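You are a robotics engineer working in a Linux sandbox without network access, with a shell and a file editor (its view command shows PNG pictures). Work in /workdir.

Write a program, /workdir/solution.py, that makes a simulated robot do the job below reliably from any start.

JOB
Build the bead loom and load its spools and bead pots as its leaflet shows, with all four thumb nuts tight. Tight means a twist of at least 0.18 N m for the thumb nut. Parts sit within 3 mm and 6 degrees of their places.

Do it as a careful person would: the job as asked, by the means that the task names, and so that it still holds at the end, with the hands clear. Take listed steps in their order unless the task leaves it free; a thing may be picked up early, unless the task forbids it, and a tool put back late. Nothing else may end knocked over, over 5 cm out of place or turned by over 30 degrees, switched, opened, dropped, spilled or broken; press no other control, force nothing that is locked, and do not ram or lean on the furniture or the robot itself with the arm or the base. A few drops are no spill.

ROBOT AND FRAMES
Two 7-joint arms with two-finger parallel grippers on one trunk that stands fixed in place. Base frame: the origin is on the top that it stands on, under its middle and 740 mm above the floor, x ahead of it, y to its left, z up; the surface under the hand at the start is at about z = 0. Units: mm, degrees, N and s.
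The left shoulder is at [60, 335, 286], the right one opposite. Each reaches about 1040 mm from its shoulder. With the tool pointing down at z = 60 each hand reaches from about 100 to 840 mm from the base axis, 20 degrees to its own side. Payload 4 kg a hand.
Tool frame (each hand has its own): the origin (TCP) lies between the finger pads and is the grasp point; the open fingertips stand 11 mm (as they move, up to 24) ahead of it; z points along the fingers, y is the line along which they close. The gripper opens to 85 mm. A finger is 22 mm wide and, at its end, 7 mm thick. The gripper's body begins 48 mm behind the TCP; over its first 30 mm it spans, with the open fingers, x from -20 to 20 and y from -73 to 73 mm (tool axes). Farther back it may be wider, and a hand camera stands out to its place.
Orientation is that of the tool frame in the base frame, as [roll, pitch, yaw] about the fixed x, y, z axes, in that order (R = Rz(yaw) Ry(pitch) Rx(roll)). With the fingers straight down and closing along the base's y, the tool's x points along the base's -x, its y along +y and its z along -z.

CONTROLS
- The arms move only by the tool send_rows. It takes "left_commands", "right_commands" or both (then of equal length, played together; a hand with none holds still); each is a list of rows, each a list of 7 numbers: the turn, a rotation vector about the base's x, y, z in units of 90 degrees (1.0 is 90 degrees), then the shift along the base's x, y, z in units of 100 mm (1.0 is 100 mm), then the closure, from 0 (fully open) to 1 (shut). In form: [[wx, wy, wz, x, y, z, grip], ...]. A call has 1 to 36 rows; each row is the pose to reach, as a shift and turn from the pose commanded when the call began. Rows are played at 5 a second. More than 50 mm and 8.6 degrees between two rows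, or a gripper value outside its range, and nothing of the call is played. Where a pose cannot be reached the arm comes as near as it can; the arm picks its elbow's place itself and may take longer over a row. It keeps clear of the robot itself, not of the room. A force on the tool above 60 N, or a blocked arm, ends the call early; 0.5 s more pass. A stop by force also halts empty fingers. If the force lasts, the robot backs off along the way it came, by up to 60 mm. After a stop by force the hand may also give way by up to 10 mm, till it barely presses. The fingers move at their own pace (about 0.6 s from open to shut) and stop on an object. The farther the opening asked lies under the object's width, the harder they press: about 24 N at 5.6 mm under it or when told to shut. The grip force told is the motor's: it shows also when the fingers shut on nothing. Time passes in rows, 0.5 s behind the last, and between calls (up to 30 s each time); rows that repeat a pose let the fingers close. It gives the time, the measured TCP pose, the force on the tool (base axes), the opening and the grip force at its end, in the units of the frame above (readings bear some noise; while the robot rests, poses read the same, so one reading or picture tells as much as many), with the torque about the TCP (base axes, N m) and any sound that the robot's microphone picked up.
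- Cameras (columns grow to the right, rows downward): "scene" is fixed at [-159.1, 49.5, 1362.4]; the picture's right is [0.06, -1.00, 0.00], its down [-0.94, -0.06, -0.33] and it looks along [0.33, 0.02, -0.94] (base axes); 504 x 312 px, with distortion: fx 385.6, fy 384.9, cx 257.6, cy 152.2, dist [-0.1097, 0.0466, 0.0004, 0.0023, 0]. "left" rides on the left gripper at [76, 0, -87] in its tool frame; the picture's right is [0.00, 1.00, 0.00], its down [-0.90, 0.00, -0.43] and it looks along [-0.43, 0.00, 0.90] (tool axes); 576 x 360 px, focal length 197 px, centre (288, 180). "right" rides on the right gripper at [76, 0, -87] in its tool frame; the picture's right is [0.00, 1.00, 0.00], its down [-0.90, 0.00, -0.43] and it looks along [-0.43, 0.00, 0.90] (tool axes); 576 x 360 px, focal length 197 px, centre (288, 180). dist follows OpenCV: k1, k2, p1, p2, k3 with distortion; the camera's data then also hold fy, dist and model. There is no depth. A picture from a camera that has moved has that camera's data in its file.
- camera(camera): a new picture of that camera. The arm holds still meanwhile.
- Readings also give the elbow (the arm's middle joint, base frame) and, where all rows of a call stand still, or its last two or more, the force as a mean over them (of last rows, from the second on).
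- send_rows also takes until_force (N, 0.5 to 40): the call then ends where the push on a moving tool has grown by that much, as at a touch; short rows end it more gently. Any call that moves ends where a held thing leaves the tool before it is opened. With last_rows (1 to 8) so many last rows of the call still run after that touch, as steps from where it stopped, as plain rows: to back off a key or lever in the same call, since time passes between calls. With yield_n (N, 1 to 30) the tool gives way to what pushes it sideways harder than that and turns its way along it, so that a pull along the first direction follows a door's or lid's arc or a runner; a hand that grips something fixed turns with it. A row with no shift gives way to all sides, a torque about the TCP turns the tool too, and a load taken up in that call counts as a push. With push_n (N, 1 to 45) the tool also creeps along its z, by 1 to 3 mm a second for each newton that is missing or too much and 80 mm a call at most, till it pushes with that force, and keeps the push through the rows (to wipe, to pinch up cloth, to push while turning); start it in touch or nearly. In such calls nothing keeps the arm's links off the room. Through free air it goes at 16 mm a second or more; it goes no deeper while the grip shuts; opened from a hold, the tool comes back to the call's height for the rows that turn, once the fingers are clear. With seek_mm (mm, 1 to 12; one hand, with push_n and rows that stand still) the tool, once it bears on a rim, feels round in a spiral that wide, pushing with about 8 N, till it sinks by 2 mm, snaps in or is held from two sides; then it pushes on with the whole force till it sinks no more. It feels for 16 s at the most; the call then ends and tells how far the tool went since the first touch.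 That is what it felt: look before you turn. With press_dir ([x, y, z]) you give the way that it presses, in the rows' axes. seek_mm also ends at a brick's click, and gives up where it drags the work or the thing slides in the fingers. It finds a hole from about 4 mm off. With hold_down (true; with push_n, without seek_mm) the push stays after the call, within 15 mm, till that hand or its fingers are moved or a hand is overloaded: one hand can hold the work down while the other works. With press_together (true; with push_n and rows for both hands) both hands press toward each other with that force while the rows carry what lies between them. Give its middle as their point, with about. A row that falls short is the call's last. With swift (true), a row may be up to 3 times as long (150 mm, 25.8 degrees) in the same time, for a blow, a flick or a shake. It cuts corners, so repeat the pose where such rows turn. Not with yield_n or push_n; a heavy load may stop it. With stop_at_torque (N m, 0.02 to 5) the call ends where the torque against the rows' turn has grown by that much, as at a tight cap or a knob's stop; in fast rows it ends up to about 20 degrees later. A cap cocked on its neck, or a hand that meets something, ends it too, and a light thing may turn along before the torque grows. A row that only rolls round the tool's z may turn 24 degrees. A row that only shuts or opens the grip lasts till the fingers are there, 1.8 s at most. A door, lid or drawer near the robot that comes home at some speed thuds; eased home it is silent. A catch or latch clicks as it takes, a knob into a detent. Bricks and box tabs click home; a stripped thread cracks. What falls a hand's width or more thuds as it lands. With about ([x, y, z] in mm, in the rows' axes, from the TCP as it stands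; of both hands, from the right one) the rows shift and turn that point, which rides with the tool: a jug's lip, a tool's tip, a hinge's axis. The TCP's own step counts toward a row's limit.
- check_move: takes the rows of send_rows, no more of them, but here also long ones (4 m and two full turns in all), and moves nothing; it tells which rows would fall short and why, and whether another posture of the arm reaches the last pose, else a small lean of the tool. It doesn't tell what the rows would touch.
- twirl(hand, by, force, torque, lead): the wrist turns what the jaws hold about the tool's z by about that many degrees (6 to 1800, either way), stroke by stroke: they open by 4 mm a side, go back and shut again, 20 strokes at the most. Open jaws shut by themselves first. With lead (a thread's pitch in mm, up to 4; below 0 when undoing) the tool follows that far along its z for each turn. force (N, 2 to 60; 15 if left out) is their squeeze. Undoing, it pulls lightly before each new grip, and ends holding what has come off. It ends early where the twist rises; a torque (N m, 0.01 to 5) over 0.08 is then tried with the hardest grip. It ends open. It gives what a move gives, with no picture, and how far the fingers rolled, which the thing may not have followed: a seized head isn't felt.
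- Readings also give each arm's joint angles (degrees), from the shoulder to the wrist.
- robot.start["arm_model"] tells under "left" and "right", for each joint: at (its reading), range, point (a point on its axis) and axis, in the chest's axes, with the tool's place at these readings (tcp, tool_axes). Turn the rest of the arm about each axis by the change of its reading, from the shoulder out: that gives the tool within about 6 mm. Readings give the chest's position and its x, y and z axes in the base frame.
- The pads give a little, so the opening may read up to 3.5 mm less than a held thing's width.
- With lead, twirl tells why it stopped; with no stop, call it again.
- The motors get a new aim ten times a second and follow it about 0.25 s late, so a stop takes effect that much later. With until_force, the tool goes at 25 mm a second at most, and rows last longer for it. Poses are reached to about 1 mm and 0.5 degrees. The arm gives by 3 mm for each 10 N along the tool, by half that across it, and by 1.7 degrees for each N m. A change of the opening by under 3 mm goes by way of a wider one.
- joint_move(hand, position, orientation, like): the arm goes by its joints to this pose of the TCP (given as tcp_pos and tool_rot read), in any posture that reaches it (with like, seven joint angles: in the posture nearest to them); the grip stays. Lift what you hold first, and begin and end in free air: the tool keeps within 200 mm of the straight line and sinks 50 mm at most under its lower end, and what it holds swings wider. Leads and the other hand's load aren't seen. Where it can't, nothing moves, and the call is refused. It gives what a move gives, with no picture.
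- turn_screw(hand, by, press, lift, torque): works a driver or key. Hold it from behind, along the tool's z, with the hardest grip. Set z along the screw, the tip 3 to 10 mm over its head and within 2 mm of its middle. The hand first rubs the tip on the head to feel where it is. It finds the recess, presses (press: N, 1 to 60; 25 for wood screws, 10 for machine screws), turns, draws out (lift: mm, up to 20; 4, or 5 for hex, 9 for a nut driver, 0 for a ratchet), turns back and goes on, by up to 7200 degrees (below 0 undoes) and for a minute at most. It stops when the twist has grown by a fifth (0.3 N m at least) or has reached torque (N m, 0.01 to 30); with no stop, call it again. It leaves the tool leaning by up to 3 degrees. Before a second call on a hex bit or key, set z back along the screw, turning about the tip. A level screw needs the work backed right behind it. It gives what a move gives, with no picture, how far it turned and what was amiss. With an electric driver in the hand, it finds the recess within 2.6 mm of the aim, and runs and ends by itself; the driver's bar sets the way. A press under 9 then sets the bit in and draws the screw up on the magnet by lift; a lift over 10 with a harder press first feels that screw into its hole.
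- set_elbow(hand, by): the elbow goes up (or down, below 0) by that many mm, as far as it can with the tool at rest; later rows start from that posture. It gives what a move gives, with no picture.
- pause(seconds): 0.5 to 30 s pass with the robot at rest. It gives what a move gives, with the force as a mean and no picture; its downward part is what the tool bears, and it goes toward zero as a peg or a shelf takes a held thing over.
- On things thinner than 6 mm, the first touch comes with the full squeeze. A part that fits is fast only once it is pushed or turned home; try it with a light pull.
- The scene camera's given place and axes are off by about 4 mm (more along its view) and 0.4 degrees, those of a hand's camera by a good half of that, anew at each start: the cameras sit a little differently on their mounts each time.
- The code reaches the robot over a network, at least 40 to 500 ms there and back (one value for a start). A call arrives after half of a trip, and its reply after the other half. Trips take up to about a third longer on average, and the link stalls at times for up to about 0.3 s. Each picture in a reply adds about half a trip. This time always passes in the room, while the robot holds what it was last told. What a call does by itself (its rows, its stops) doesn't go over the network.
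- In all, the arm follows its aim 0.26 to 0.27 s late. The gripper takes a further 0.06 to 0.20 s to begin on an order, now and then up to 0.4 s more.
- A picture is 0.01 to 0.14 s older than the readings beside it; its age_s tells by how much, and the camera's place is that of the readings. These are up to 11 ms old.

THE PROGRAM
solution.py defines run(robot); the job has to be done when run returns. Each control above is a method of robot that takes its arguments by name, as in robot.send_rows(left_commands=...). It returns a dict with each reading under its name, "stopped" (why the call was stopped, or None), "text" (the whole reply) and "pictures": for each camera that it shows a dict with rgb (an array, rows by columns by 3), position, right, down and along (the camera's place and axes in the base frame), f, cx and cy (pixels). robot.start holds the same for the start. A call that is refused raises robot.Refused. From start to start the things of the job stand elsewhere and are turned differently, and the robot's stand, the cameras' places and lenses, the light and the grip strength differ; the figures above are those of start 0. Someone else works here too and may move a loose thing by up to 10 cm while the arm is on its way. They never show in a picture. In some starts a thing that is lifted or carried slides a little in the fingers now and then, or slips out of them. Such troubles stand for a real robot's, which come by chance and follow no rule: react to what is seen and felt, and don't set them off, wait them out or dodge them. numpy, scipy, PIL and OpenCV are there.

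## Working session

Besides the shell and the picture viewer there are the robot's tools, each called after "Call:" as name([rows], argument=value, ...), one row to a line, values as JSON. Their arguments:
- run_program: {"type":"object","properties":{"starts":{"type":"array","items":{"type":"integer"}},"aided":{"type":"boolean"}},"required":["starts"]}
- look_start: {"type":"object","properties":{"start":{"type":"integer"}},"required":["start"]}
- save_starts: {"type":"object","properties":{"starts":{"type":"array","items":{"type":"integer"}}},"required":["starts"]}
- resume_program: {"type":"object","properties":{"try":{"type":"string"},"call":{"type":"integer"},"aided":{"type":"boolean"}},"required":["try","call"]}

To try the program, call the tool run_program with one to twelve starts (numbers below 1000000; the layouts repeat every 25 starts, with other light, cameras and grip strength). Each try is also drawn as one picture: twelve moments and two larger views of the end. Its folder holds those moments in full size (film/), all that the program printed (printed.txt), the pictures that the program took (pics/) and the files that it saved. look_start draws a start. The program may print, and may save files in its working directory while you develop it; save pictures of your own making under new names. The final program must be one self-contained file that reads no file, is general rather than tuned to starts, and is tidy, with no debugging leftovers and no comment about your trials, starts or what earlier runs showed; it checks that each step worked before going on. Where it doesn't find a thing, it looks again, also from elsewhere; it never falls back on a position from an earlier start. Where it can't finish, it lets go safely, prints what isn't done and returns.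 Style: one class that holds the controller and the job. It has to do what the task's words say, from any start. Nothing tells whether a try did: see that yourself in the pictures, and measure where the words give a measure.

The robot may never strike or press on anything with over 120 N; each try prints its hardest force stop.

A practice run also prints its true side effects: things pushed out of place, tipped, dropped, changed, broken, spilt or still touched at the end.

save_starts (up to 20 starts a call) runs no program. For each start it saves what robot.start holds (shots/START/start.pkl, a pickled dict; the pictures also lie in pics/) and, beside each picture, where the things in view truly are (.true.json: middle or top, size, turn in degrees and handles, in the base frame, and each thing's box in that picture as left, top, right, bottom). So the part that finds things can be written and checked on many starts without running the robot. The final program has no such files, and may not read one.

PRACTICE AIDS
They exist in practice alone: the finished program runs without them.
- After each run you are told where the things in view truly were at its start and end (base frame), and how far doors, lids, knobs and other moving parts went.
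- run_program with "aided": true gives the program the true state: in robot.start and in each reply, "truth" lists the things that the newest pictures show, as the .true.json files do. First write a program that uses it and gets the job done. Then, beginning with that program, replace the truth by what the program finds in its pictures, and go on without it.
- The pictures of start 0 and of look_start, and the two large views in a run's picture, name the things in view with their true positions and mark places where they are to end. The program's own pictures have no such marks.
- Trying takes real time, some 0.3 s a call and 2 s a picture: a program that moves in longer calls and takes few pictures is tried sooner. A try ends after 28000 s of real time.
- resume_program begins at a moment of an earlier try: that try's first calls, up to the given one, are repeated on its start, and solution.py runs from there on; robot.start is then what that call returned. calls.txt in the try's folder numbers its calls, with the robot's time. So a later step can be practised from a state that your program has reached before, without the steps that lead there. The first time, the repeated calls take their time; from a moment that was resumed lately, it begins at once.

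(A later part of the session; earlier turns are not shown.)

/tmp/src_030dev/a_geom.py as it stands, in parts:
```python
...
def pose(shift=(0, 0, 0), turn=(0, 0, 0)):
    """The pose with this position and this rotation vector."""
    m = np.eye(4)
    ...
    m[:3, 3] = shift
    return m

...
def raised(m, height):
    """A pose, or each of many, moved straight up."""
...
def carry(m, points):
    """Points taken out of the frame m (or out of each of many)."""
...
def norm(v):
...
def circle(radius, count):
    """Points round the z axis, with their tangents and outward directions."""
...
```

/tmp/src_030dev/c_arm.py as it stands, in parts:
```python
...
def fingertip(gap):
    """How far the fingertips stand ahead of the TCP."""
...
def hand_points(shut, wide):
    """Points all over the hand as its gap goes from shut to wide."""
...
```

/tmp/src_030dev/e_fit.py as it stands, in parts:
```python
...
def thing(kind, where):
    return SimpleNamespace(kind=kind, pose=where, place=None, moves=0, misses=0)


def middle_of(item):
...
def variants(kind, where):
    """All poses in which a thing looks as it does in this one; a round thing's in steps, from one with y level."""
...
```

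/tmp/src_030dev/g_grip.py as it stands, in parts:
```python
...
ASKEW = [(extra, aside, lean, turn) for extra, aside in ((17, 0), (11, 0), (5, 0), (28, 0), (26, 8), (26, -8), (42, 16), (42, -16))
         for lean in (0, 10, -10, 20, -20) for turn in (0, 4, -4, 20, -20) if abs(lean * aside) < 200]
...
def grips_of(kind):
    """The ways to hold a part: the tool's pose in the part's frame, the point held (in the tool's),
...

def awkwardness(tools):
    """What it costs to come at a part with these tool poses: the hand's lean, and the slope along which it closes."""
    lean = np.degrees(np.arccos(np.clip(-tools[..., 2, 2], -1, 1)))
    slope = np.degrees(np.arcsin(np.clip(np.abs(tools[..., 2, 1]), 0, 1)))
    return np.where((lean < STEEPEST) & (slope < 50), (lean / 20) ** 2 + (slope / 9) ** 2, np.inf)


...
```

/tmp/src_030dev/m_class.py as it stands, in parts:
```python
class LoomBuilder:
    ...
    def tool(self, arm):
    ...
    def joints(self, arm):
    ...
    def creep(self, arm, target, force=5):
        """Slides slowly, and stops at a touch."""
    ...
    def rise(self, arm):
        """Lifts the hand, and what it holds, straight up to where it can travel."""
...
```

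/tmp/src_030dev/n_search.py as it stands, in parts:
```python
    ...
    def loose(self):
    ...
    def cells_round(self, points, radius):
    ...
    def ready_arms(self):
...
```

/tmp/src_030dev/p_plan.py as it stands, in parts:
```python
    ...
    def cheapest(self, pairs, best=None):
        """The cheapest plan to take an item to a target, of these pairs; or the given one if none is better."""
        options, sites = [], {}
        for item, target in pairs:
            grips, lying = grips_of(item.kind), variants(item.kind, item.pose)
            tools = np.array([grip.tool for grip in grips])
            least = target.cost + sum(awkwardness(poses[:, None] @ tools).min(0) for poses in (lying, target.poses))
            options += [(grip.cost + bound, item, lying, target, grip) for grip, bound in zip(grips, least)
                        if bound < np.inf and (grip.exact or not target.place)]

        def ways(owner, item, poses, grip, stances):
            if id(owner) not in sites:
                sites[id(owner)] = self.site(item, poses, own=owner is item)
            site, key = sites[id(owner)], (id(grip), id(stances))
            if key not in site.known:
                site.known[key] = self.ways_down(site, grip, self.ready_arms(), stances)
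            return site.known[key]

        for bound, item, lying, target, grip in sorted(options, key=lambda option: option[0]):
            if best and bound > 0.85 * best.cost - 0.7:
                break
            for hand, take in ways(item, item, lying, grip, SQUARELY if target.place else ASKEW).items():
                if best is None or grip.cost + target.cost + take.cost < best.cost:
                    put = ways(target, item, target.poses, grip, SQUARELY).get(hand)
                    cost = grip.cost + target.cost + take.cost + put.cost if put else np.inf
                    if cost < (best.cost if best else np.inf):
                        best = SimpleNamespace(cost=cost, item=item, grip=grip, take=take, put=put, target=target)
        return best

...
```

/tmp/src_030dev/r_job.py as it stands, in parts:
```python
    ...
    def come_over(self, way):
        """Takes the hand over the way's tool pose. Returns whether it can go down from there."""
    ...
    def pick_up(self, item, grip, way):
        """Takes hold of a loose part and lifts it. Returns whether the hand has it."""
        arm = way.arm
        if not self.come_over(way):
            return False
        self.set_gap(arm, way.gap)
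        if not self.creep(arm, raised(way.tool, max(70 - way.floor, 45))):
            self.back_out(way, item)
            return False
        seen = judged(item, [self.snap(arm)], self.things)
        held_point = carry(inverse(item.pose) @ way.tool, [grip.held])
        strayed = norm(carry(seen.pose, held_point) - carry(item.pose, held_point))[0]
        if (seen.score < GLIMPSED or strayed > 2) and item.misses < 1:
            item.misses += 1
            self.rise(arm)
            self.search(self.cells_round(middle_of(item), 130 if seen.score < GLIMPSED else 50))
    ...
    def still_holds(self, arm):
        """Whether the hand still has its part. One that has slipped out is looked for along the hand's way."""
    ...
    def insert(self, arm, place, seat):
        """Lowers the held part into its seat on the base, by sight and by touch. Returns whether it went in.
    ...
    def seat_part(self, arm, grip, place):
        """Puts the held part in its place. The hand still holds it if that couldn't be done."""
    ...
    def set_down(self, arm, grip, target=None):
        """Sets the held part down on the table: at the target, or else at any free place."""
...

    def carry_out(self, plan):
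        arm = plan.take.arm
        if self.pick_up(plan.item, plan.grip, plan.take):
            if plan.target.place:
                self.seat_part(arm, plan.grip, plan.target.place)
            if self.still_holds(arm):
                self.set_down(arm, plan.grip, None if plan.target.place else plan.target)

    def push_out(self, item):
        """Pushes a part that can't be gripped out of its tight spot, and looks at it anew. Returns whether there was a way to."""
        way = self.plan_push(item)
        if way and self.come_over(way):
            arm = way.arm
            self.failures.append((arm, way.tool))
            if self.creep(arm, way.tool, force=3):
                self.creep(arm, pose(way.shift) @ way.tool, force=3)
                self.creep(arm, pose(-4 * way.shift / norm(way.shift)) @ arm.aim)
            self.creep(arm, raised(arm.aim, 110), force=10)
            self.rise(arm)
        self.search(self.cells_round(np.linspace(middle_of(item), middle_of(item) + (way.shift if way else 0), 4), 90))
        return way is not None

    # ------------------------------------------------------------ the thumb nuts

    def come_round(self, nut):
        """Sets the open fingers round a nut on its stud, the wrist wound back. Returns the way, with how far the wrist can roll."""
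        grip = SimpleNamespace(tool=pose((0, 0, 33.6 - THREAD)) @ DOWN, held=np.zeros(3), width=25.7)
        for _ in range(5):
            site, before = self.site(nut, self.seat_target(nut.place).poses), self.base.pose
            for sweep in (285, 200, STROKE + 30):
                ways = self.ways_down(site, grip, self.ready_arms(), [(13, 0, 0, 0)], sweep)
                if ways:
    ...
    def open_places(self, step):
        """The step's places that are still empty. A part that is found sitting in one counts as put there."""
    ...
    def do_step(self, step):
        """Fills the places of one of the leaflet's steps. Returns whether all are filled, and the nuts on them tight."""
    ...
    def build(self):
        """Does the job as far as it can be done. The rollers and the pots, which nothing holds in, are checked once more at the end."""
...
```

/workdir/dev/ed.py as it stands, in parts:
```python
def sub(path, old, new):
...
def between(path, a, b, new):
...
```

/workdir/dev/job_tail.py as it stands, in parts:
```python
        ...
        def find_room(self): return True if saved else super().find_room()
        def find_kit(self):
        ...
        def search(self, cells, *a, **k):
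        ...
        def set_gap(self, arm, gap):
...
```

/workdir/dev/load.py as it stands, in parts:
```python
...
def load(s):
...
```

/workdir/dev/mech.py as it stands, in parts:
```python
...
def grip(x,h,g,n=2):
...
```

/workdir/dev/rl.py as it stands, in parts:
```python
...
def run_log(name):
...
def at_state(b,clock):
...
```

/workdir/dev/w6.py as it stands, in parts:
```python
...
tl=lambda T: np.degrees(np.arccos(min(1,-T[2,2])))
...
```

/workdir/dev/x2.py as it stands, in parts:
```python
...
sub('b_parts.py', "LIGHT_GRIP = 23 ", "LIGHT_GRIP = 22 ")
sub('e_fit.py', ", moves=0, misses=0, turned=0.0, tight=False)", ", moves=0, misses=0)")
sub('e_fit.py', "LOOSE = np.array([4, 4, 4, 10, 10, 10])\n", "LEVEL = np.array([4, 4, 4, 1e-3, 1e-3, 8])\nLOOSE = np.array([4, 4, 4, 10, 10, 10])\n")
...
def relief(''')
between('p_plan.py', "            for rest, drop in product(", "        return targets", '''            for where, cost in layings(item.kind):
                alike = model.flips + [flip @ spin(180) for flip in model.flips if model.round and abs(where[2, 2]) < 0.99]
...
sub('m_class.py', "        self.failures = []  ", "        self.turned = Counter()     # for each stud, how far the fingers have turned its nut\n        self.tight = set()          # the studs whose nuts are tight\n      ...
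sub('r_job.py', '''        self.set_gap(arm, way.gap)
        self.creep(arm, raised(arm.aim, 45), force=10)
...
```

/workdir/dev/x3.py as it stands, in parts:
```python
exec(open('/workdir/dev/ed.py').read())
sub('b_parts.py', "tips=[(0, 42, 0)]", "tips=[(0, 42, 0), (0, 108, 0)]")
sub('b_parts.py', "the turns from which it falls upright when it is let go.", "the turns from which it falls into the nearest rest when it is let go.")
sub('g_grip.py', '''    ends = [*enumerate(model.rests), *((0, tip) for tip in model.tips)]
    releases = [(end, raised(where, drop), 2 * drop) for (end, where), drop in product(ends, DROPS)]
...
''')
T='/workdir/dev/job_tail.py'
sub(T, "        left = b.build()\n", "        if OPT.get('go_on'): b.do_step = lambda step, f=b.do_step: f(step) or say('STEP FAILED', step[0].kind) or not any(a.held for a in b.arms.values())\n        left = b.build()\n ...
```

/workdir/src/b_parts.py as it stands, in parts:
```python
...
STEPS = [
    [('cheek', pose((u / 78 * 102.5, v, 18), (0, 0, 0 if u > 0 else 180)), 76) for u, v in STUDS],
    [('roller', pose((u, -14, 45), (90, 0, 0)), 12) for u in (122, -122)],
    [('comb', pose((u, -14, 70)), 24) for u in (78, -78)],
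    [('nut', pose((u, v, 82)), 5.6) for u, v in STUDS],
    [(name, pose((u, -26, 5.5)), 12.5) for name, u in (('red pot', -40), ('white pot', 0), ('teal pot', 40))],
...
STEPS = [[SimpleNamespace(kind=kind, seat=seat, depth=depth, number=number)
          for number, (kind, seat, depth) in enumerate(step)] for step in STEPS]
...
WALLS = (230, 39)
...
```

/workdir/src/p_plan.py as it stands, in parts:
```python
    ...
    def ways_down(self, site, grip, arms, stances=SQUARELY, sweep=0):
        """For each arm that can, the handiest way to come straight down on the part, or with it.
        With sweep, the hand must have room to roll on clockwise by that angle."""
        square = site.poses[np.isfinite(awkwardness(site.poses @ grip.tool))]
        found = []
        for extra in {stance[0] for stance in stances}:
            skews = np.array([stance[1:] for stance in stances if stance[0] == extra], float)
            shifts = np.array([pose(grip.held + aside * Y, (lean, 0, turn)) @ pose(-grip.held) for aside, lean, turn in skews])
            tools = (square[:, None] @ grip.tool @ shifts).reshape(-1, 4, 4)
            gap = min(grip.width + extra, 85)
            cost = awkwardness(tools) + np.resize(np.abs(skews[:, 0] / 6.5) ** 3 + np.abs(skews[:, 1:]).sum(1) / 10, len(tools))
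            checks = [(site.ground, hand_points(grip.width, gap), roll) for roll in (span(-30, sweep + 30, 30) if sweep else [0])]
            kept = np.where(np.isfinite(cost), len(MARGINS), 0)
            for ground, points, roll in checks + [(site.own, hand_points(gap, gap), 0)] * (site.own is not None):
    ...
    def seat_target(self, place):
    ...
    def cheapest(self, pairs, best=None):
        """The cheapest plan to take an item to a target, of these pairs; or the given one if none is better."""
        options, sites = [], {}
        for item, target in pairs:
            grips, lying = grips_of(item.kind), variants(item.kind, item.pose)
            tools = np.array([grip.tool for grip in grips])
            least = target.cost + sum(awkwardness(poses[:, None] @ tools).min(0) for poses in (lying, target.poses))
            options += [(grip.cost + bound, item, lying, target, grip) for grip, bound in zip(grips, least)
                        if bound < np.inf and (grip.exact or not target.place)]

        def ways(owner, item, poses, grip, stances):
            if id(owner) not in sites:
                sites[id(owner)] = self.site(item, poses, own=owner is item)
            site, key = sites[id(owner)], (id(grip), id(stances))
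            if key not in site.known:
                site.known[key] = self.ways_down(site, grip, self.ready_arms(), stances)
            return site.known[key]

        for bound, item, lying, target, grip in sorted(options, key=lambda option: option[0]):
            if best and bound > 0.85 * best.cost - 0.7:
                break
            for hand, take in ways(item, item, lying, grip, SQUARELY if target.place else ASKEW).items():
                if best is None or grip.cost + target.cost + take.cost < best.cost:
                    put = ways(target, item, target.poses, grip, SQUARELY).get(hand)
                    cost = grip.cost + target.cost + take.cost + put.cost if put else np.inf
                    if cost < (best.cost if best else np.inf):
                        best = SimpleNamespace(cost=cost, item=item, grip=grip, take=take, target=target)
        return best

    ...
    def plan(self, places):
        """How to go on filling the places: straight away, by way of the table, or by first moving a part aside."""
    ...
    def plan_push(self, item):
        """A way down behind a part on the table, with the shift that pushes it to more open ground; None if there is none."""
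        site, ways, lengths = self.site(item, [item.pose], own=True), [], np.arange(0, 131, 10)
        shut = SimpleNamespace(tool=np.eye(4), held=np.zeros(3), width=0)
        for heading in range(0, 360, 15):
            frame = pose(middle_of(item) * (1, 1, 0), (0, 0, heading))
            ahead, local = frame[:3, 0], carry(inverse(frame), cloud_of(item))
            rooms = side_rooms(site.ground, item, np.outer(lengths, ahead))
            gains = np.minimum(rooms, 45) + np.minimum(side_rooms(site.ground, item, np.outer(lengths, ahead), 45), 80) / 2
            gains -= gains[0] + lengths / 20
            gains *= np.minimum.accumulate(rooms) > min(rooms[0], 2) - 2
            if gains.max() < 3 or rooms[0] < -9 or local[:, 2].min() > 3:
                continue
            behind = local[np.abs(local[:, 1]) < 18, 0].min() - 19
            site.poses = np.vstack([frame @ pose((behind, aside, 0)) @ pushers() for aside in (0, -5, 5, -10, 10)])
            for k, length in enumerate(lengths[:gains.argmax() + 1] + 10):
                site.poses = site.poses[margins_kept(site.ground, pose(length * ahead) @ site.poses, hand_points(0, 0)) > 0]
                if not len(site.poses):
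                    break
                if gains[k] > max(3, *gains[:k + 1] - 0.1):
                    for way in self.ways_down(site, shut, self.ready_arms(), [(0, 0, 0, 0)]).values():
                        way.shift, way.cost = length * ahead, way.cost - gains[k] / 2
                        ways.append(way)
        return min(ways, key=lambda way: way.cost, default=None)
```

```bash
cd /workdir; cat dev/rl.py dev/job_tail.py; ls runs/030_start315/pics | grep png | tr '\n' ' '; echo;  ls runs/030_start317/pics | grep png | tr '\n' ' '; ls -d runs/*start{15,40,65,90,215} 2>/dev/null
```

```text
exec(open('/workdir/dev/load.py').read())
PLACES=[p for s in STEPS for p in s]
def pickles(path):
    f=open(path,'rb'); o=[]
    while f.peek(): o.append(pickle.load(f))
    return o
def run_log(name):
    log=pickles(f'/workdir/runs/{name}/views.pkl')
    st=dict(log[0]['last'],arm_model=log[0]['arm_model'])
    b=LoomBuilder(SimpleNamespace(start=st)); b.log=log; b.states=pickles(f'/workdir/runs/{name}/states.pkl')
    return b
def at_state(b,clock):
    s=min(b.states,key=lambda s:abs(s['clock']-clock))
    b.corner,b.leaflets,b.clutter,b.reply=s['corner'],s['leaflets'],s['clutter'],s['reply']
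    b.things=[SimpleNamespace(**{**vars(thing(t['kind'],t['pose'])),**t,'place':None if t['place'] is None else PLACES[t['place']]}) for t in s['things']]; b.base=b.things[0]
    for h,a in b.arms.items(): vars(a).update(s['arms'][h])
    b.failures=[]; b.tight=s.get('tight') or {t.place.number for t in b.things if t.kind=='nut' and t.place and getattr(t,'tight',0)}
    return s
def view_of(b,n):
    l=b.log[n]; a=b.arms[l['hand']]; a.mount=l['mount']; a.tint=l['tint']; a.calibrated=not np.allclose(a.mount,MOUNT); b.corner=l['corner']; b.reply=l['last']
    p=dict(l['pic']); p['rgb']=cv2.imdecode(p['rgb'],1); v=b.make_view(a,p); v.raw=p['rgb']; v.n=n; v.why=l['why']; v.truth=l['truth']; v.things=[]; v.held=None
    for t in l['things']:
        i=thing(t['kind'],t['pose']); i.grip=t['grip']; i.seated=t['seated']; v.things.append(i)
        if t['held']: v.held=i; i.pose=v.tool@i.grip
    return v
def truth_of(v,item):
    c=[t for t in v.truth or [] if KIND.get(t['name'])==item.kind]
    return min(c,key=lambda t:norm(np.array(t['centre'])-middle_of(item))) if c else None
def label(im,s):
    cv2.putText(im,s,(3,12),0,0.42,(0,255,255),1); return im
def top_view(b,mid,r=150,s=3,extra=()):
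    im=np.full((2*r*s,2*r*s,3),40,'u1'); P=np.vstack([np.c_[cloud_of(t),np.full(len(cloud_of(t)),i)] for i,t in enumerate(b.things+b.leaflets)])
    rng=np.random.default_rng(1); col=rng.integers(90,255,(len(b.things)+len(b.leaflets),3))
    px=lambda p:(int((mid[1]-p[1]+r)*s),int((mid[0]-p[0]+r)*s))
    for x,y,z,rad in b.stand: cv2.circle(im,px((x,y)),int(rad*s),(90,90,90),1)
    for p in P[np.argsort(P[:,2])]: cv2.circle(im,px(p),2,(col[int(p[3])]*min(0.5+p[2]/100,1)).tolist(),-1)
    for p in extra: cv2.circle(im,px(p),1,(0,0,255),-1)
    w=b.corner+WALLS; cv2.line(im,px((w[0],-2000)),px((w[0],2000)),(255,255,255)); cv2.line(im,px((-2000,w[1])),px((2000,w[1])),(255,255,255))
    return im


def run(robot):
    import pickle, time, traceback, resource, json, os
    np.set_printoptions(precision=1, suppress=True, linewidth=200)
    log, lines, t0 = [], [], time.time(); OPT = {}; VERBOSE = OPT.get('verbose'); drops = list(OPT.get('drop', [])); globals().update(OPT.get('set', {}))
    R = lambda v, n=1: np.round(np.asarray(v, float), n).tolist()
    def say(*a):
        lines.append(f"{b.reply['clock']:.0f} " + ' '.join(str(x) for x in a)); open('trace.txt', 'a').write(lines[-1] + '\n')
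    def desc(t): return f"{t.kind}{R(middle_of(t),0)}t{tilt_from(SHAPES[t.kind].rests[0], t.pose):.0f}"
    def state():
        return dict(clock=b.reply['clock'], corner=b.corner, leaflets=b.leaflets, clutter=b.clutter, arm_model=start['arm_model'], turned=b.turned, tight=b.tight, reply={k: v for k, v in b.reply.items() if k not in ('pictures', 'truth')},
                    things=[dict(vars(t), place=[p is t.place for p in PLACES].index(True) if t.place else None) for t in b.things], failures=[(a.hand, t) for a, t in b.failures],
                    arms={h: {k: getattr(a, k) for k in ('mount', 'tint', 'calibrated', 'parked', 'closure', 'aim')} for h, a in b.arms.items()})
    class B(LoomBuilder):
        def snap(self, arm):
            o = self.robot.camera(camera=arm.hand); p = dict(o['pictures'][arm.hand]); view = self.make_view(arm, p)
            p['rgb'] = cv2.imencode('.png', p['rgb'])[1]
            pickle.dump(dict(hand=arm.hand, pic=p, why=traceback.extract_stack()[-2].name, clock=self.reply['clock'], mount=arm.mount, tint=arm.tint, corner=self.corner, arm_model=start['arm_model'],
                            last={k: v for k, v in self.reply.items() if k not in ('pictures', 'truth', 'text')}, truth=o.get('truth'),
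                            things=[dict(kind=t.kind, pose=t.pose, seated=bool(t.place), held=t is arm.held, grip=getattr(t, 'grip', None)) for t in self.things]), open('views.pkl', 'ab'))
            log.append(0); view.n = len(log) - 1
            if arm.held and o.get('truth'):
                m = middle_of(thing(arm.held.kind, view.tool @ arm.held.grip)); d = min((np.array(t['centre']) - m for t in o['truth']), key=norm)
                if 2.5 < norm(d) < 30: say('  TRUE SLIDE', view.n, R(d))
            return view
        def find_room(self): return True if saved else super().find_room()
        def find_kit(self):
            if saved: return True
            r = super().find_kit(); say('kit', r, self.corner, len(self.views), dict(self.lacking()), [a.hand for a in self.ready_arms()], f'cpu {time.process_time():.0f} wall {time.time()-t0:.0f}'); return r
        def plan(self, places):
            pickle.dump(state(), open('states.pkl', 'ab'))
            t = time.process_time(); p = super().plan(places); tl = lambda T: np.degrees(np.arccos(min(1, -T[2, 2])))
            say('PLAN', places[0].kind + ' NONE' if p is None else f"{desc(p.item)} {p.take.arm.hand} c{p.cost:.0f}=g{p.grip.cost}+{p.take.cost:.0f}+{p.put.cost:.0f} t{tl(p.take.tool):.0f}/{tl(p.put.tool):.0f} gap{p.take.gap:.0f} {'seat' + str(R(p.target.place.seat[:2,3],0)) if p.target.place else 'STAGE'}", f'{time.process_time()-t:.0f}s w{time.time()-t0:.0f}'); return p
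        def slide(self, arm, target, step=25.0, **g):
            r = super().slide(arm, target, step, **g); who = [f.name for f in traceback.extract_stack()[-4:-1] if f.name not in ('creep', 'slide')][-1]; miss = (self.tool(arm) - target)[:3, 3]
            if not r and not (who == 'insert' and 1 < miss[2] < 4.2 and 'changed' in (self.reply['stopped'] or '')): say('  slide', who, (self.reply['stopped'] or '').split(': ', 1)[-1][:30], 'miss', R(miss), 'F', self.reply[arm.hand + '_wrist_force'], 'gap', self.gap(arm))
            return r
        def travel(self, arm, joints, target=None):
            r = super().travel(arm, joints, target)
            if not r: say('  TRAVEL FAILED', arm.hand, R(self.joints(arm), 0), R(joints, 0), (self.reply['stopped'] or '')[:80], 'way', self.find_way(arm, joints) is not None)
            return r
        def can_slide(self, arm, target):
            r = super().can_slide(arm, target)
            if not r: say('  CANNOT SLIDE', self.robot.check_move(**self.rows_to(arm, target, 25))['text'][:200])
            return r
        def pick_up(self, item, grip, way):
            self.last_shut = None; r = super().pick_up(item, grip, way)
            if not r: say('  PICK FAILED', self.last_shut and self.last_shut[:3])
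            elif item.kind.split()[-1] in drops:
                drops.remove(item.kind.split()[-1]); say('  TEST DROP'); self.set_gap(way.arm, min(self.gap(way.arm) + 14, 85)); self.set_gap(way.arm, 0); return self.still_holds(way.arm)
            return r
        def still_holds(self, arm):
            if arm.held and self.gap(arm) < 2: say('  DROPPED', arm.held.kind, 'at', R(self.tool(arm)[:3, 3], 0), 'had gap', arm.held.width, 'in', traceback.extract_stack()[-2].name)
            return super().still_holds(arm)
        def sight_base(self, views, search=True):
            p = self.base.pose; r = super().sight_base(views, search)
            if (search and not r) or norm((self.base.pose - p)[:3, 3]) > 1.2: say('  base', r, R((self.base.pose - p)[:2, 3]), R(turn_between(p, self.base.pose)[2], 2))
            return r
        def search(self, cells, *a, **k):
            before = {id(t): (t, desc(t), middle_of(t)) for t in self.things}; n = len(log); r = super().search(cells, *a, **k); after = {id(t): (t, desc(t)) for t in self.things}
            say('  SEARCH', R(cells.mean(0)[:2], 0) if len(cells) else None, len(cells), f'views {n}-{len(log)-1}', 'gone', [d for i, (t, d, _) in before.items() if i not in after], 'new', [d + f' {t.score:.2f}' for i, (t, d) in after.items() if i not in before],
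                'moved', [before[i][1] + '>' + d for i, (t, d) in after.items() if i in before and norm(before[i][2] - middle_of(t)) > 1.5 and not t.place and t is not self.base]); return r
        def plan_ahead(self):
            p = super().plan_ahead()
            if p: pickle.dump(state(), open('states.pkl', 'ab')); say('PLAN AHEAD', desc(p.item), p.take.arm.hand, R(p.cost), p.grip.cost)
            return p
        def plan_push(self, item):
            w = super().plan_push(item); say('  PUSH', desc(item), w and (w.arm.hand, R(w.cost), R(w.shift, 0))); return w
        def way_out(self, item):
            s = super().way_out(item)
            if s.any(): say('  WAY OUT', desc(item), R(s, 0))
            return s
        def insert(self, arm, place, seat):
            r = super().insert(arm, place, seat)
            if not r: say('  INSERT FAILED')
            return r
        def sight_held(self, arm, view):
            g = arm.held.grip; super().sight_held(arm, view)
            if g is not arm.held.grip: say('  SLID', R((arm.held.grip - g)[:3, 3]))
        def set_gap(self, arm, gap):
            super().set_gap(arm, gap)
            if gap == 0 and traceback.extract_stack()[-2].name == 'pick_up': self.last_shut = (self.gap(arm), self.reply['stopped'], self.reply[arm.hand + '_wrist_force'], self.reply['text'][-160:])
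        def spin_wrist(self, arm, angle):
            h = arm.hand; c, g, f = self.reply['clock'], self.gap(arm), self.reply[h + '_grasp_force']; r = super().spin_wrist(arm, angle)
            if not r or VERBOSE or (angle > 0 and (self.rolls % 6 == 0 or abs(self.reply[h + '_wrist_torque'][2]) > 0.04)): say('  spin', h, R(angle, 0), r, f"{self.reply['clock'] - c:.1f}s", (self.reply['stopped'] or '')[:90], R(self.tool(arm)[:3, 3]), R(self.joints(arm), 0), 'F', self.reply[h + '_wrist_force'], 'T', self.reply[h + '_wrist_torque'][2], 'gap', g, self.gap(arm), 'grip', f, self.reply[h + '_grasp_force'])
            self.rolls += angle > 0
            return r
        def tighten(self, nut):
            pickle.dump(state(), open('states.pkl', 'ab')); self.rolls = 0
            n = nut.place.number
            if OPT.get('skip_nuts'): self.tight.add(n); return
            super().tighten(nut); say('  tight' if n in self.tight else '  NOT TIGHT', self.turned[n])
        def inspect(self, places):
            if OPT.get('skip_nuts') and places[0].kind == 'nut': return True
            n = len(log); r = super().inspect(places); say('  INSPECT' if r else '  INSPECT FAILED', places[0].kind, f'views {n}-{len(log)-1}'); return r
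    plain_judged = judged
    def traced(item, views, *a, **k):
        r = plain_judged(item, views, *a, **k); who = traceback.extract_stack()[-2].name
        if who in ('pick_up', 'seat_part', 'inspect') or (who == 'sight_base' and r.score < 0.4 and r.seen > 150):
            d = middle_of(r) - middle_of(item)
            if r.score < 0.5 or norm(d) > 1.3 or who != 'pick_up': say('  seen', who, getattr(views[0], 'n', None), f'{r.score:.2f}={r.support:.2f}x{r.colour:.2f} n{r.seen}', R(d if who == 'inspect' else d[:2]), R(turn_between(item.pose, r.pose)[2]))
        return r
    globals()['judged'] = traced
    saved, start = None, robot.start
    if start['clock'] > 1:
        f, states = open(open('/workdir/dev/resume.txt').read().strip() + '/states.pkl', 'rb'), []
        while f.peek(): states.append(pickle.load(f))
        saved = min(states, key=lambda s: abs(s['clock'] - start['clock'])); start = {**saved['reply'], **start, 'arm_model': saved['arm_model']}
    class Spy:
        def __getattr__(s, name): return start if name == 'start' else getattr(robot, name)
        def twirl(s, **k):
            o = robot.twirl(**k); h = k['hand']; say('  twirl', k['by'], o['fingers rolled'], o['strokes'], (o['stopped'] or '')[:40], 'to', o[h + '_tcp_pos'], R(o[h + '_joint angles'], 0), 'from q7', R(b.reply[h + '_joint angles'][6], 0)); return o
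        def joint_move(s, **k):
            try: return robot.joint_move(**k)
            except robot.Refused as e: say('  REFUSED', str(e)[:300], R(k['position'], 0), R(k['like'], 0)); raise
        def send_rows(s, **k):
            o = robot.send_rows(**k)
            if 'seek_mm' in k: say('  SEEK', (o['stopped'] or '')[:100], [l[-30:] for l in o['text'].split('\n') if 'first touch' in l])
            return o
    b = B(Spy())
    if saved:
        b.corner, b.leaflets, b.clutter = saved['corner'], saved['leaflets'], saved['clutter']
        b.things = [SimpleNamespace(**dict(t, place=None if t['place'] is None else PLACES[t['place']])) for t in saved['things']]; b.base = b.things[0]
        for h, a in b.arms.items(): vars(a).update(saved['arms'][h])
        b.turned, b.tight = (saved['turned'], saved['tight']) if 'tight' in saved else (Counter({t.place.number: t.turned for t in b.things if t.kind == 'nut' and t.place}), {t.place.number for t in b.things if t.kind == 'nut' and t.place and t.tight})
        say('resumed', saved['clock'])
    try:
        if 'steps' in OPT: globals()['STEPS_DONE'] = STEPS[:OPT['steps']]; b.do_step = lambda step, f=b.do_step: any(step is s for s in STEPS_DONE) and f(step)
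        if OPT.get('go_on'): b.do_step = lambda step, f=b.do_step: f(step) or say('STEP FAILED', step[0].kind) or not any(a.held for a in b.arms.values())
        b.build()
        b.finish(); left = b.undone()
        print('LEFT', left); say('LEFT', left)
    except Exception:
        print(traceback.format_exc()[-900:]); say(traceback.format_exc())
    pickle.dump(state(), open('states.pkl', 'ab'))
    print(f'cpu {time.process_time():.0f} wall {time.time()-t0:.0f} rss {resource.getrusage(0).ru_maxrss//1024}', dict(Counter(w for l in lines for w in ('TRAVEL FAILED', 'PICK FAILED', 'INSERT FAILED', 'SEARCH', 'STAGE', 'SEEK', 'TRUE SLIDE', 'DROPPED', 'CANNOT') if w in l)))
000_left.png 000_right.png 000_scene.png 004_right.png 006_right.png 008_right.png 011_right.png 014_right.png 016_right.png 023_left.png 026_left.png 028_left.png 031_left.png 034_left.png 036_left.png 038_left.png 041_left.png 045_left.png 049_left.png 052_left.png 054_left.png 057_left.png 059_left.png 064_right.png 066_right.png 076_left.png 086_left.png 088_left.png 095_left.png 102_left.png 112_left.png 114_left.png 121_left.png 128_left.png 138_left.png 140_left.png 148_left.png 155_left.png 166_left.png 168_left.png 170_left.png 172_left.png 178_right.png 180_right.png 191_left.png 204_left.png 208_left.png 210_left.png 212_left.png 214_left.png 216_left.png 226_right.png 236_right.png 238_right.png 245_right.png 249_right.png 252_right.png 254_right.png 260_right.png 269_right.png 271_right.png 281_right.png 292_left.png 300_left.png 302_left.png 312_left.png 316_left.png 318_left.png 320_left.png 326_left.png 335_left.png 337_left.png 346_left.png 352_left.png 362_left.png 364_left.png 371_left.png 375_left.png 377_left.png 379_left.png 385_left.png 394_left.png 396_left.png 402_left.png 407_left.png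 462_right.png 470_right.png 472_right.png 483_right.png 490_left.png 540_left.png 548_left.png 551_left.png 560_left.png 565_left.png 
000_left.png 000_right.png 000_scene.png 004_right.png 006_right.png 008_right.png 012_right.png 015_right.png 017_right.png 020_right.png 024_right.png 027_right.png 029_right.png 037_left.png 040_left.png 043_left.png 046_left.png 049_left.png 052_left.png 056_left.png 058_left.png 061_left.png 064_left.png 066_left.png 068_left.png 075_right.png 077_right.png 085_right.png 094_right.png 097_right.png 104_right.png 115_left.png 124_left.png 127_left.png 134_left.png 142_left.png 151_left.png 153_left.png 163_left.png 170_left.png 183_left.png 187_left.png 190_left.png 192_left.png 194_left.png 196_left.png 204_right.png 213_right.png 215_right.png 222_right.png 226_right.png 228_right.png 230_right.png 237_right.png 245_right.png 247_right.png 254_right.png 263_left.png 273_left.png 275_left.png 281_left.png 285_left.png 287_left.png 290_left.png 296_left.png 304_left.png 306_left.png 309_left.png 315_left.png 323_left.png 325_left.png 335_left.png 341_left.png 350_left.png 352_left.png 358_left.png 362_left.png 364_left.png 366_left.png 373_left.png 383_left.png 385_left.png 391_left.png 397_left.png 453_right.png 462_right.png 464_right.png 472_right.png 480_left.png 536_right.png 545_right.png 547_right.png 557_right.png 564_left.png 633_left.png 641_left.png 643_left.png 645_left.png 647_left.png 649_left.png 651_left.png 654_left.png 656_left.png 658_left.png 660_left.png 662_left.png 664_left.png 666_left.png 668_left.png 670_left.png 672_left.png 674_left.png 676_left.png 678_left.png 680_left.png 682_left.png 684_left.png 686_left.png 688_left.png 690_left.png 692_left.png 694_left.png 696_left.png 699_left.png 701_left.png 703_left.png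 705_left.png 707_left.png 710_left.png 713_left.png 715_left.png 717_left.png 719_left.png 722_left.png 725_left.png 727_left.png 729_left.png 731_left.png 733_left.png 735_left.png 741_right.png 745_right.png 747_right.png 749_right.png 751_right.png runs/017_start40
runs/024_start15
runs/025_start15
runs/026_start15
runs/027_start65
```

```bash
cd /workdir; for r in 024_start15 025_start15 026_start15 027_start65; do echo == $r; grep -a "nut\|CANNOT\|LEFT" runs/$r/trace.txt | cut -c1-230 | head -16; done; python3 - <<'E'
import cv2,numpy as np,json,sys
sys.path.insert(0,'/workdir/dev')
fs=['633_left','641_left','643_left','645_left','741_right','745_right']
ims=[]
for f in fs:
    im=cv2.imread(f'runs/030_start317/pics/{f}.png'); j=json.load(open(f'runs/030_start317/pics/{f}.json'))
    R=np.array([j['right'],j['down'],j['along']]); 
    for P,c in (((134,337,12),(0,0,255)),((109,348,12),(255,0,0))):
        l=R@(np.array(P)-j['position'])
        if l[2]>0: cv2.circle(im,(int(288+196.6*l[0]/l[2]),int(180+196.6*l[1]/l[2])),22,c,1)
    cv2.putText(im,f,(5,15),0,0.5,(0,255,255),1); ims.append(im); print(f,j['position'],j['along'])
cv2.imwrite('v/a.png',np.vstack([np.hstack(ims[i:i+2]) for i in (0,2,4)]))
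E
```

```text
== 024_start15
791 PLAN nut[416.0, 541.0, 8.0]t0 left c1=g0+1+1 t15/15 gap43 seat[78.0, 26.0] 1s w817
816   DROPPED nut at [419.0, 534.0, 166.0] had gap 25.7 in pick_up
826   SEARCH [411.0, 515.0] 39 views 91-94 gone [] new ['nut[423.0, 540.0, 12.0]t57 0.62'] moved []
826 PLAN nut[125.0, 244.0, 8.0]t0 right c2=g0+1+1 t15/15 gap43 seat[78.0, 26.0] 1s w844
878 PLAN nut[66.0, 414.0, 8.0]t0 left c14=g1+7+6 t45/45 gap43 seat[78.0, -54.0] 11s w895
898 PLAN nut[423.0, 540.0, 12.0]t57 left c14=g1+3+9 t13/60 gap43 seat[78.0, -54.0] 11s w926
963 PLAN nut[66.0, 414.0, 8.0]t0 left c13=g1+7+6 t45/45 gap43 seat[-78.0, 26.0] 8s w978
963 PLAN nut[66.0, 414.0, 8.0]t0 left c14=g1+7+6 t45/45 gap43 seat[-78.0, 26.0] 8s w989
989 PLAN nut[116.0, 548.0, 8.0]t0 left c14=g1+7+5 t45/45 gap43 seat[-78.0, 26.0] 8s w1013
1050 PLAN nut[66.0, 414.0, 8.0]t0 left c14=g1+7+6 t45/45 gap43 seat[-78.0, -54.0] 5s w1055
1067 PLAN nut[66.0, 414.0, 8.0]t0 left c19=g1+13+5 t45/45 gap43 seat[-78.0, -54.0] 10s w1076
1067 PLAN nut[66.0, 414.0, 8.0]t0 left c19=g1+13+5 t45/45 gap43 seat[-78.0, -54.0] 10s w1096
1067 PLAN nut[66.0, 414.0, 8.0]t0 left c21=g1+13+7 t45/45 gap43 seat[-78.0, -54.0] 11s w1118
1106 PLAN nut[66.0, 414.0, 8.0]t0 left c21=g1+14+6 t45/45 gap43 seat[-78.0, -54.0] 11s w1142
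1106 PLAN nut[66.0, 414.0, 8.0]t0 left c37=g1+31+5 t45/45 gap43 seat[-78.0, -54.0] 20s w1165
1140 PLAN nut[66.0, 414.0, 8.0]t0 left c38=g1+31+5 t45/45 gap43 seat[-78.0, -54.0] 18s w1197
== 025_start15
== 026_start15
== 027_start65
617 PLAN nut[416.0, 540.0, 8.0]t0 left c2=g1+1+0 t0/0 gap43 seat[78.0, 26.0] 1s w891
985 PLAN nut[125.0, 244.0, 8.0]t0 right c2=g0+1+1 t15/15 gap43 seat[78.0, -54.0] 1s w1647
1382 PLAN nut[116.0, 548.0, 8.0]t0 left c13=g1+6+5 t45/45 gap43 seat[-78.0, 26.0] 5s w2216
1846   INSPECT FAILED nut views 86-88
1974 PLAN nut[66.0, 414.0, 8.0]t0 left c19=g1+13+5 t45/45 gap33 seat[-78.0, -54.0] 5s w2887
2360   INSPECT nut views 95-97
2793 LEFT []
633_left [150.3, 382.8, 210.1] [-0.3178, -0.3327, -0.8879]
641_left [251.2, 383.1, 262.1] [-0.004, -0.4286, -0.9035]
643_left [186.6, 156.0, 262.3] [-0.4269, -0.0013, -0.9043]
645_left [286.2, 230.8, 222.3] [-0.7697, 0.0045, -0.6384]
741_right [40.7, -95.4, 261.5] [-0.0012, -0.4297, -0.903]
745_right [235.2, 156.4, 221.1] [-0.7725, 0.001, -0.635]grep: runs/025_start15/trace.txt: No such file or directory
grep: runs/026_start15/trace.txt: No such file or directory
```

View /workdir/v/a.png

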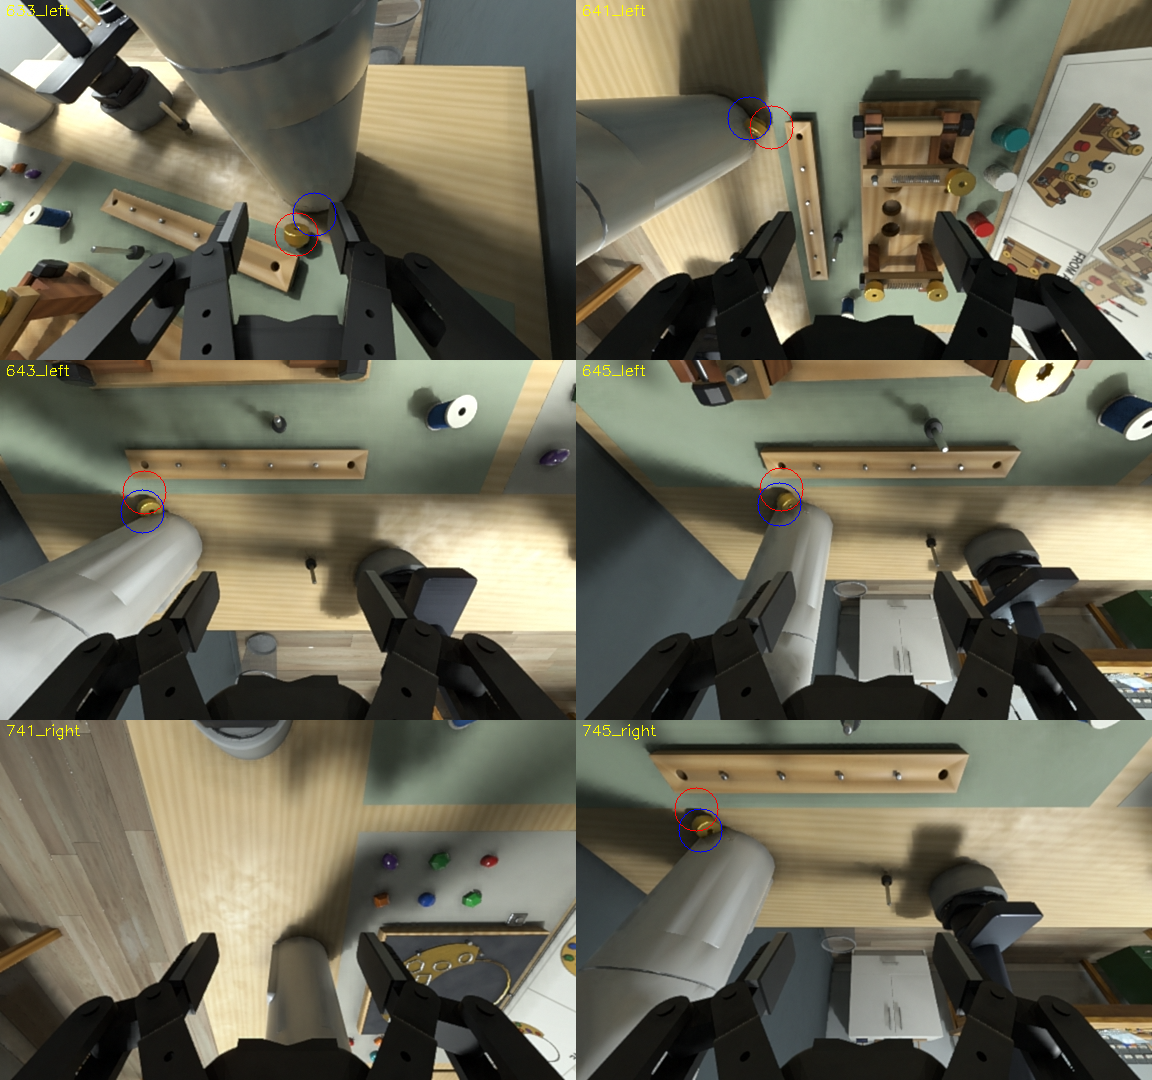

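```bash
cd /workdir; cat > /tmp/q3.py <<'E'
exec(open('/workdir/dev/w6.py').read())
name,clock,at=[('027_start65',1974,(66,414)),('029_start217',1916,(134,337))][int(sys.argv[1])]
b=run_log(name); at_state(b,clock)
nut=min([t for t in b.loose() if t.kind=='nut'],key=lambda t:norm(middle_of(t)[:2]-at))
print(middle_of(nut),[(t.kind,middle_of(t).round(0).tolist()) for t in b.things if norm(middle_of(t)-middle_of(nut))<200],b.corner+WALLS)
def show(h,x,width):
    P=carry(x.tool,hand_points(width,x.gap)); d=norm(P[:,:2]-(60,330)); k=d.argmin()
    return f"{h} c{x.cost:.1f} t{tl(x.tool):.0f} z{x.tool[:2,2].round(1)} gap{x.gap:.0f} d{d.min():.1f}@z{P[k,2]:.0f} {x.joints.round(0)}"
t=time.process_time()
for i in range(3):
    w=b.plan_push(nut)
    if not w: print('no push'); break
    print('push',show(w.arm.hand,w,0),w.shift.round(0),w.tool[:3,3].round(0),f'{time.process_time()-t:.0f}s'); b.failures.append((w.arm,w.tool))
b.failures=[]
site=b.site(nut,variants('nut',nut.pose),own=True); o=[]
for g in sorted(grips_of('nut'),key=lambda g:g.cost):
    for h,x in b.ways_down(site,g,b.ready_arms(),ASKEW).items(): o.append((g.cost+x.cost,f'g{g.cost} '+show(h,x,g.width)))
for c,s in sorted(o)[:8]: print('  ',s)
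E
python3 /tmp/q3.py 0 > /tmp/a0.txt 2>&1 & python3 /tmp/q3.py 1 > /tmp/a1.txt 2>&1; wait; cat /tmp/a0.txt /tmp/a1.txt; grep -ah "CANNOT" runs/0*/trace.txt | cut -c1-260 | sed 's/^[0-9]* *//' | sort | uniq -c | sort -rn | head -8
```

```text
[ 65.53 413.89   8.  ] [('rack', [167.0, 255.0, 10.0]), ('pin', [175.0, 432.0, 31.0]), ('pin', [61.0, 254.0, 31.0]), ('nut', [66.0, 414.0, 8.0])] [690. 599.]
push left c-7.4 t45 z[ 0.6 -0.4] gap0 d63.0@z23 [-162.   29.  -30.  133.    0.   65.  -20.] [52. 30.  0.] [ 27. 411.  28.] 18s
push left c-7.1 t45 z[ 0.6 -0.4] gap0 d60.3@z153 [-162.   29.  -30.  133.    0.   65.  160.] [52. 30.  0.] [ 27. 411.  28.] 35s
push left c-3.9 t30 z[-0.4 -0.4] gap0 d92.4@z16 [-31.  14.  30. 136.   2.  60. -29.] [-135.  -36.    0.] [ 97. 438.  30.] 53s
   g1 left c23.9 t45 z[-0.6 -0.4] gap43 d54.8@z24 [ -21.   26.   30.  135.    4.   64. -160.]
   g1 left c24.2 t45 z[-0.6 -0.4] gap43 d54.8@z24 [-21.  26.  30. 135.   4.  64.  20.]
   g2 left c26.0 t45 z[-0.6 -0.4] gap52 d54.9@z24 [ -23.   26.   30.  135.    5.   64. -163.]
   g2 left c26.3 t45 z[-0.6 -0.4] gap52 d54.9@z28 [-23.  25.  30. 135.   6.  65.  17.]
   g2 left c26.3 t45 z[-0.6 -0.4] gap52 d54.9@z24 [-23.  26.  30. 135.   5.  64.  17.]
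   g1 left c31.0 t46 z[-0.6 -0.3] gap52 d54.4@z32 [-22.  26.  30. 135.   6.  64.  31.]
   g2 left c30.1 t46 z[-0.6 -0.3] gap52 d54.6@z32 [-22.  26.  30. 135.   6.  65.  31.]
   g6 left c27.4 t46 z[-0.6 -0.3] gap52 d54.9@z35 [-22.  26.  30. 135.   6.  65.  31.]
[134.47 336.8   11.86] [('rack', [167.0, 205.0, 10.0]), ('roller', [300.0, 344.0, 45.0]), ('comb', [301.0, 300.0, 79.0]), ('cheek', [261.0, 324.0, 44.0]), ('pin', [208.0, 167.0, 31.0]), ('nut', [134.0, 337.0, 12.0])] [690. 549.]
push right c12.9 t30 z[-0.4  0.3] gap0 d60.7@z23 [  69.   48.    0.   70.  -34.   62. -128.] [ 0. 30.  0.] [139. 299.  30.] 2s
push right c13.1 t30 z[-0.4  0.3] gap0 d60.7@z23 [ 69.  48.   0.  70. -34.  62.  52.] [ 0. 30.  0.] [139. 299.  30.] 4s
push left c17.9 t45 z[-0.4  0.6] gap0 d61.6@z19 [  50.   25.    0.  134.    8.   66. -131.] [ 0. 30.  0.] [136. 297.  29.] 6s
   g2 right c17.2 t19 z[-0.3  0. ] gap52 d52.9@z126 [ 74.  62.   0.  33. -19.  88. -75.]
   g2 left c20.6 t34 z[-0.5 -0.2] gap68 d59.4@z21 [-23.  14.   0. 137.  -1.  63.  10.]
   g7 left c16.8 t50 z[-0.7 -0.3] gap52 d58.8@z22 [  -0.   31.   30.  130.   -9.   73. -152.]
   g1 left c24.1 t41 z[-0.5 -0.5] gap52 d57.9@z17 [-12.  21.  30. 136. -13.  68.  36.]
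   g7 left c19.1 t50 z[-0.6 -0.4] gap52 d58.2@z24 [ -6.  31.  30. 130. -10.  74.  28.]
   g1 left c25.7 t48 z[-0.7 -0.3] gap68 d59.1@z25 [   3.   30.   30.  131.   -7.   72. -159.]
   g2 left c25.6 t52 z[-0.7 -0.4] gap52 d56.6@z22 [  -6.   32.   30.  130.  -10.   74. -144.]
   g2 left c25.7 t48 z[-0.7 -0.3] gap68 d59.4@z25 [   3.   30.   30.  131.   -7.   72. -159.]
```

```bash
cd /workdir; python3 - <<'E'
exec(open('/workdir/dev/ed.py').read())
sub('p_plan.py',"take=take, target=target)","take=take, put=put, target=target)")
sub('p_plan.py',"""        found = []
        for extra in {stance[0] for stance in stances}:""","""        stances = [stance for stance in stances if not stance[1] or reaches_round(grip, stance[1])]
        found = []
        for extra in {stance[0] for stance in stances}:""")
sub('g_grip.py',"""def awkwardness(tools):""","""def reaches_round(grip, aside):
    \"\"\"Whether a finger that meets the part this far off the hand's middle is already past it, and so won't squeeze it away.\"\"\"
    return fingertip(grip.width + 2 * abs(aside)) > grip.held[2] + 1


def awkwardness(tools):""")
sub('e_fit.py',"moves=0, misses=0)","moves=0, misses=0, balks=0)")
sub('r_job.py',"""        if not self.come_over(way):
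            return False
        self.set_gap(arm, way.gap)
        if not self.creep(arm, raised(way.tool, max""","""        if not self.come_over(way):
            item.balks += 1
            return False
        self.set_gap(arm, way.gap)
        if not self.creep(arm, raised(way.tool, max""")
between('r_job.py',"    def carry_out(self, plan):","    # ------------------------------------------------------------ the thumb nuts",'''    def carry_out(self, plan):
        """Takes a part to its target; but one that the hand has twice failed to come at is first pushed clear."""
        arm = plan.take.arm
        if plan.item.balks > 1 and self.push_out(plan.item):
            return
        if self.pick_up(plan.item, plan.grip, plan.take):
            if plan.target.place:
                self.seat_part(arm, plan.grip, plan.target.place)
            if self.still_holds(arm):
                self.set_down(arm, plan.grip, None if plan.target.place else plan.target)

    def push_out(self, item):
        """Pushes a part that can't be gripped out of its tight spot, and looks at it anew. Returns whether there was a way to."""
        item.balks, way = 0, None
        for _ in range(4):
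            way = self.plan_push(item)
            if way is None or self.come_over(way):
                break
            way = None
        if way:
            arm = way.arm
            self.failures.append((arm, way.tool))
            if self.creep(arm, way.tool, force=3):
                self.creep(arm, pose(way.shift) @ way.tool, force=3)
                self.creep(arm, pose(-4 * way.shift / norm(way.shift)) @ arm.aim)
            self.creep(arm, raised(arm.aim, 110), force=10)
            self.rise(arm)
        self.search(self.cells_round(np.linspace(middle_of(item), middle_of(item) + (way.shift if way else 0), 4), 90))
        return way is not None

''')
sub('r_job.py',"""        if plan.item.balks > 1 and self.push_out(plan.item):
            return
        if self.pick_up(""","""        if plan.item.balks > 1:
            self.push_out(plan.item)
        elif self.pick_up(""")
sub('p_plan.py',"""            if gains.max() < 3 or""","""            gains *= frame[0, 3] + lengths * ahead[0] > min(frame[0, 3], 20) - 1
            if gains.max() < 3 or""")
s=open('/workdir/dev/job_tail.py').read()
s=s.replace("""        b.build()
""","""        b.find_room(); b.find_kit(); b.views = []
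        at = min([(66, 414), (134, 337)], key=lambda p: min(norm(middle_of(t)[:2] - p) for t in b.loose() if t.kind == 'nut'))
        for c in [t for t in b.loose() if t.kind == 'cheek' and norm(middle_of(t)[:2] - at) < 150]:
            b.carry_out(b.cheapest([(c, b.seat_target(p)) for p in b.open_places(STEPS[0])]))
        def only(pairs, best=None, f=b.cheapest):
            near = [t for t in b.loose() if t.kind == 'nut' and norm(middle_of(t)[:2] - at) < 110 and not t.moves]
            if not near or b.reply['clock'] > 900: raise RuntimeError('end of test')
            return f([(i, t) for i, t in pairs if not t.place and any(i is n for n in near)], best)
        b.cheapest = only; b.plan_ahead = lambda: None
        b.do_step(STEPS[3])
""").replace("['text'][:200]","['text'][:400], R(self.joints(arm),0), R(target[:3,3],0)")
open('/workdir/dev/test_tail.py','w').write(s)
E
bash dev/build.sh dev/test_tail.py
```

```text
2327 /workdir/solution.py
```

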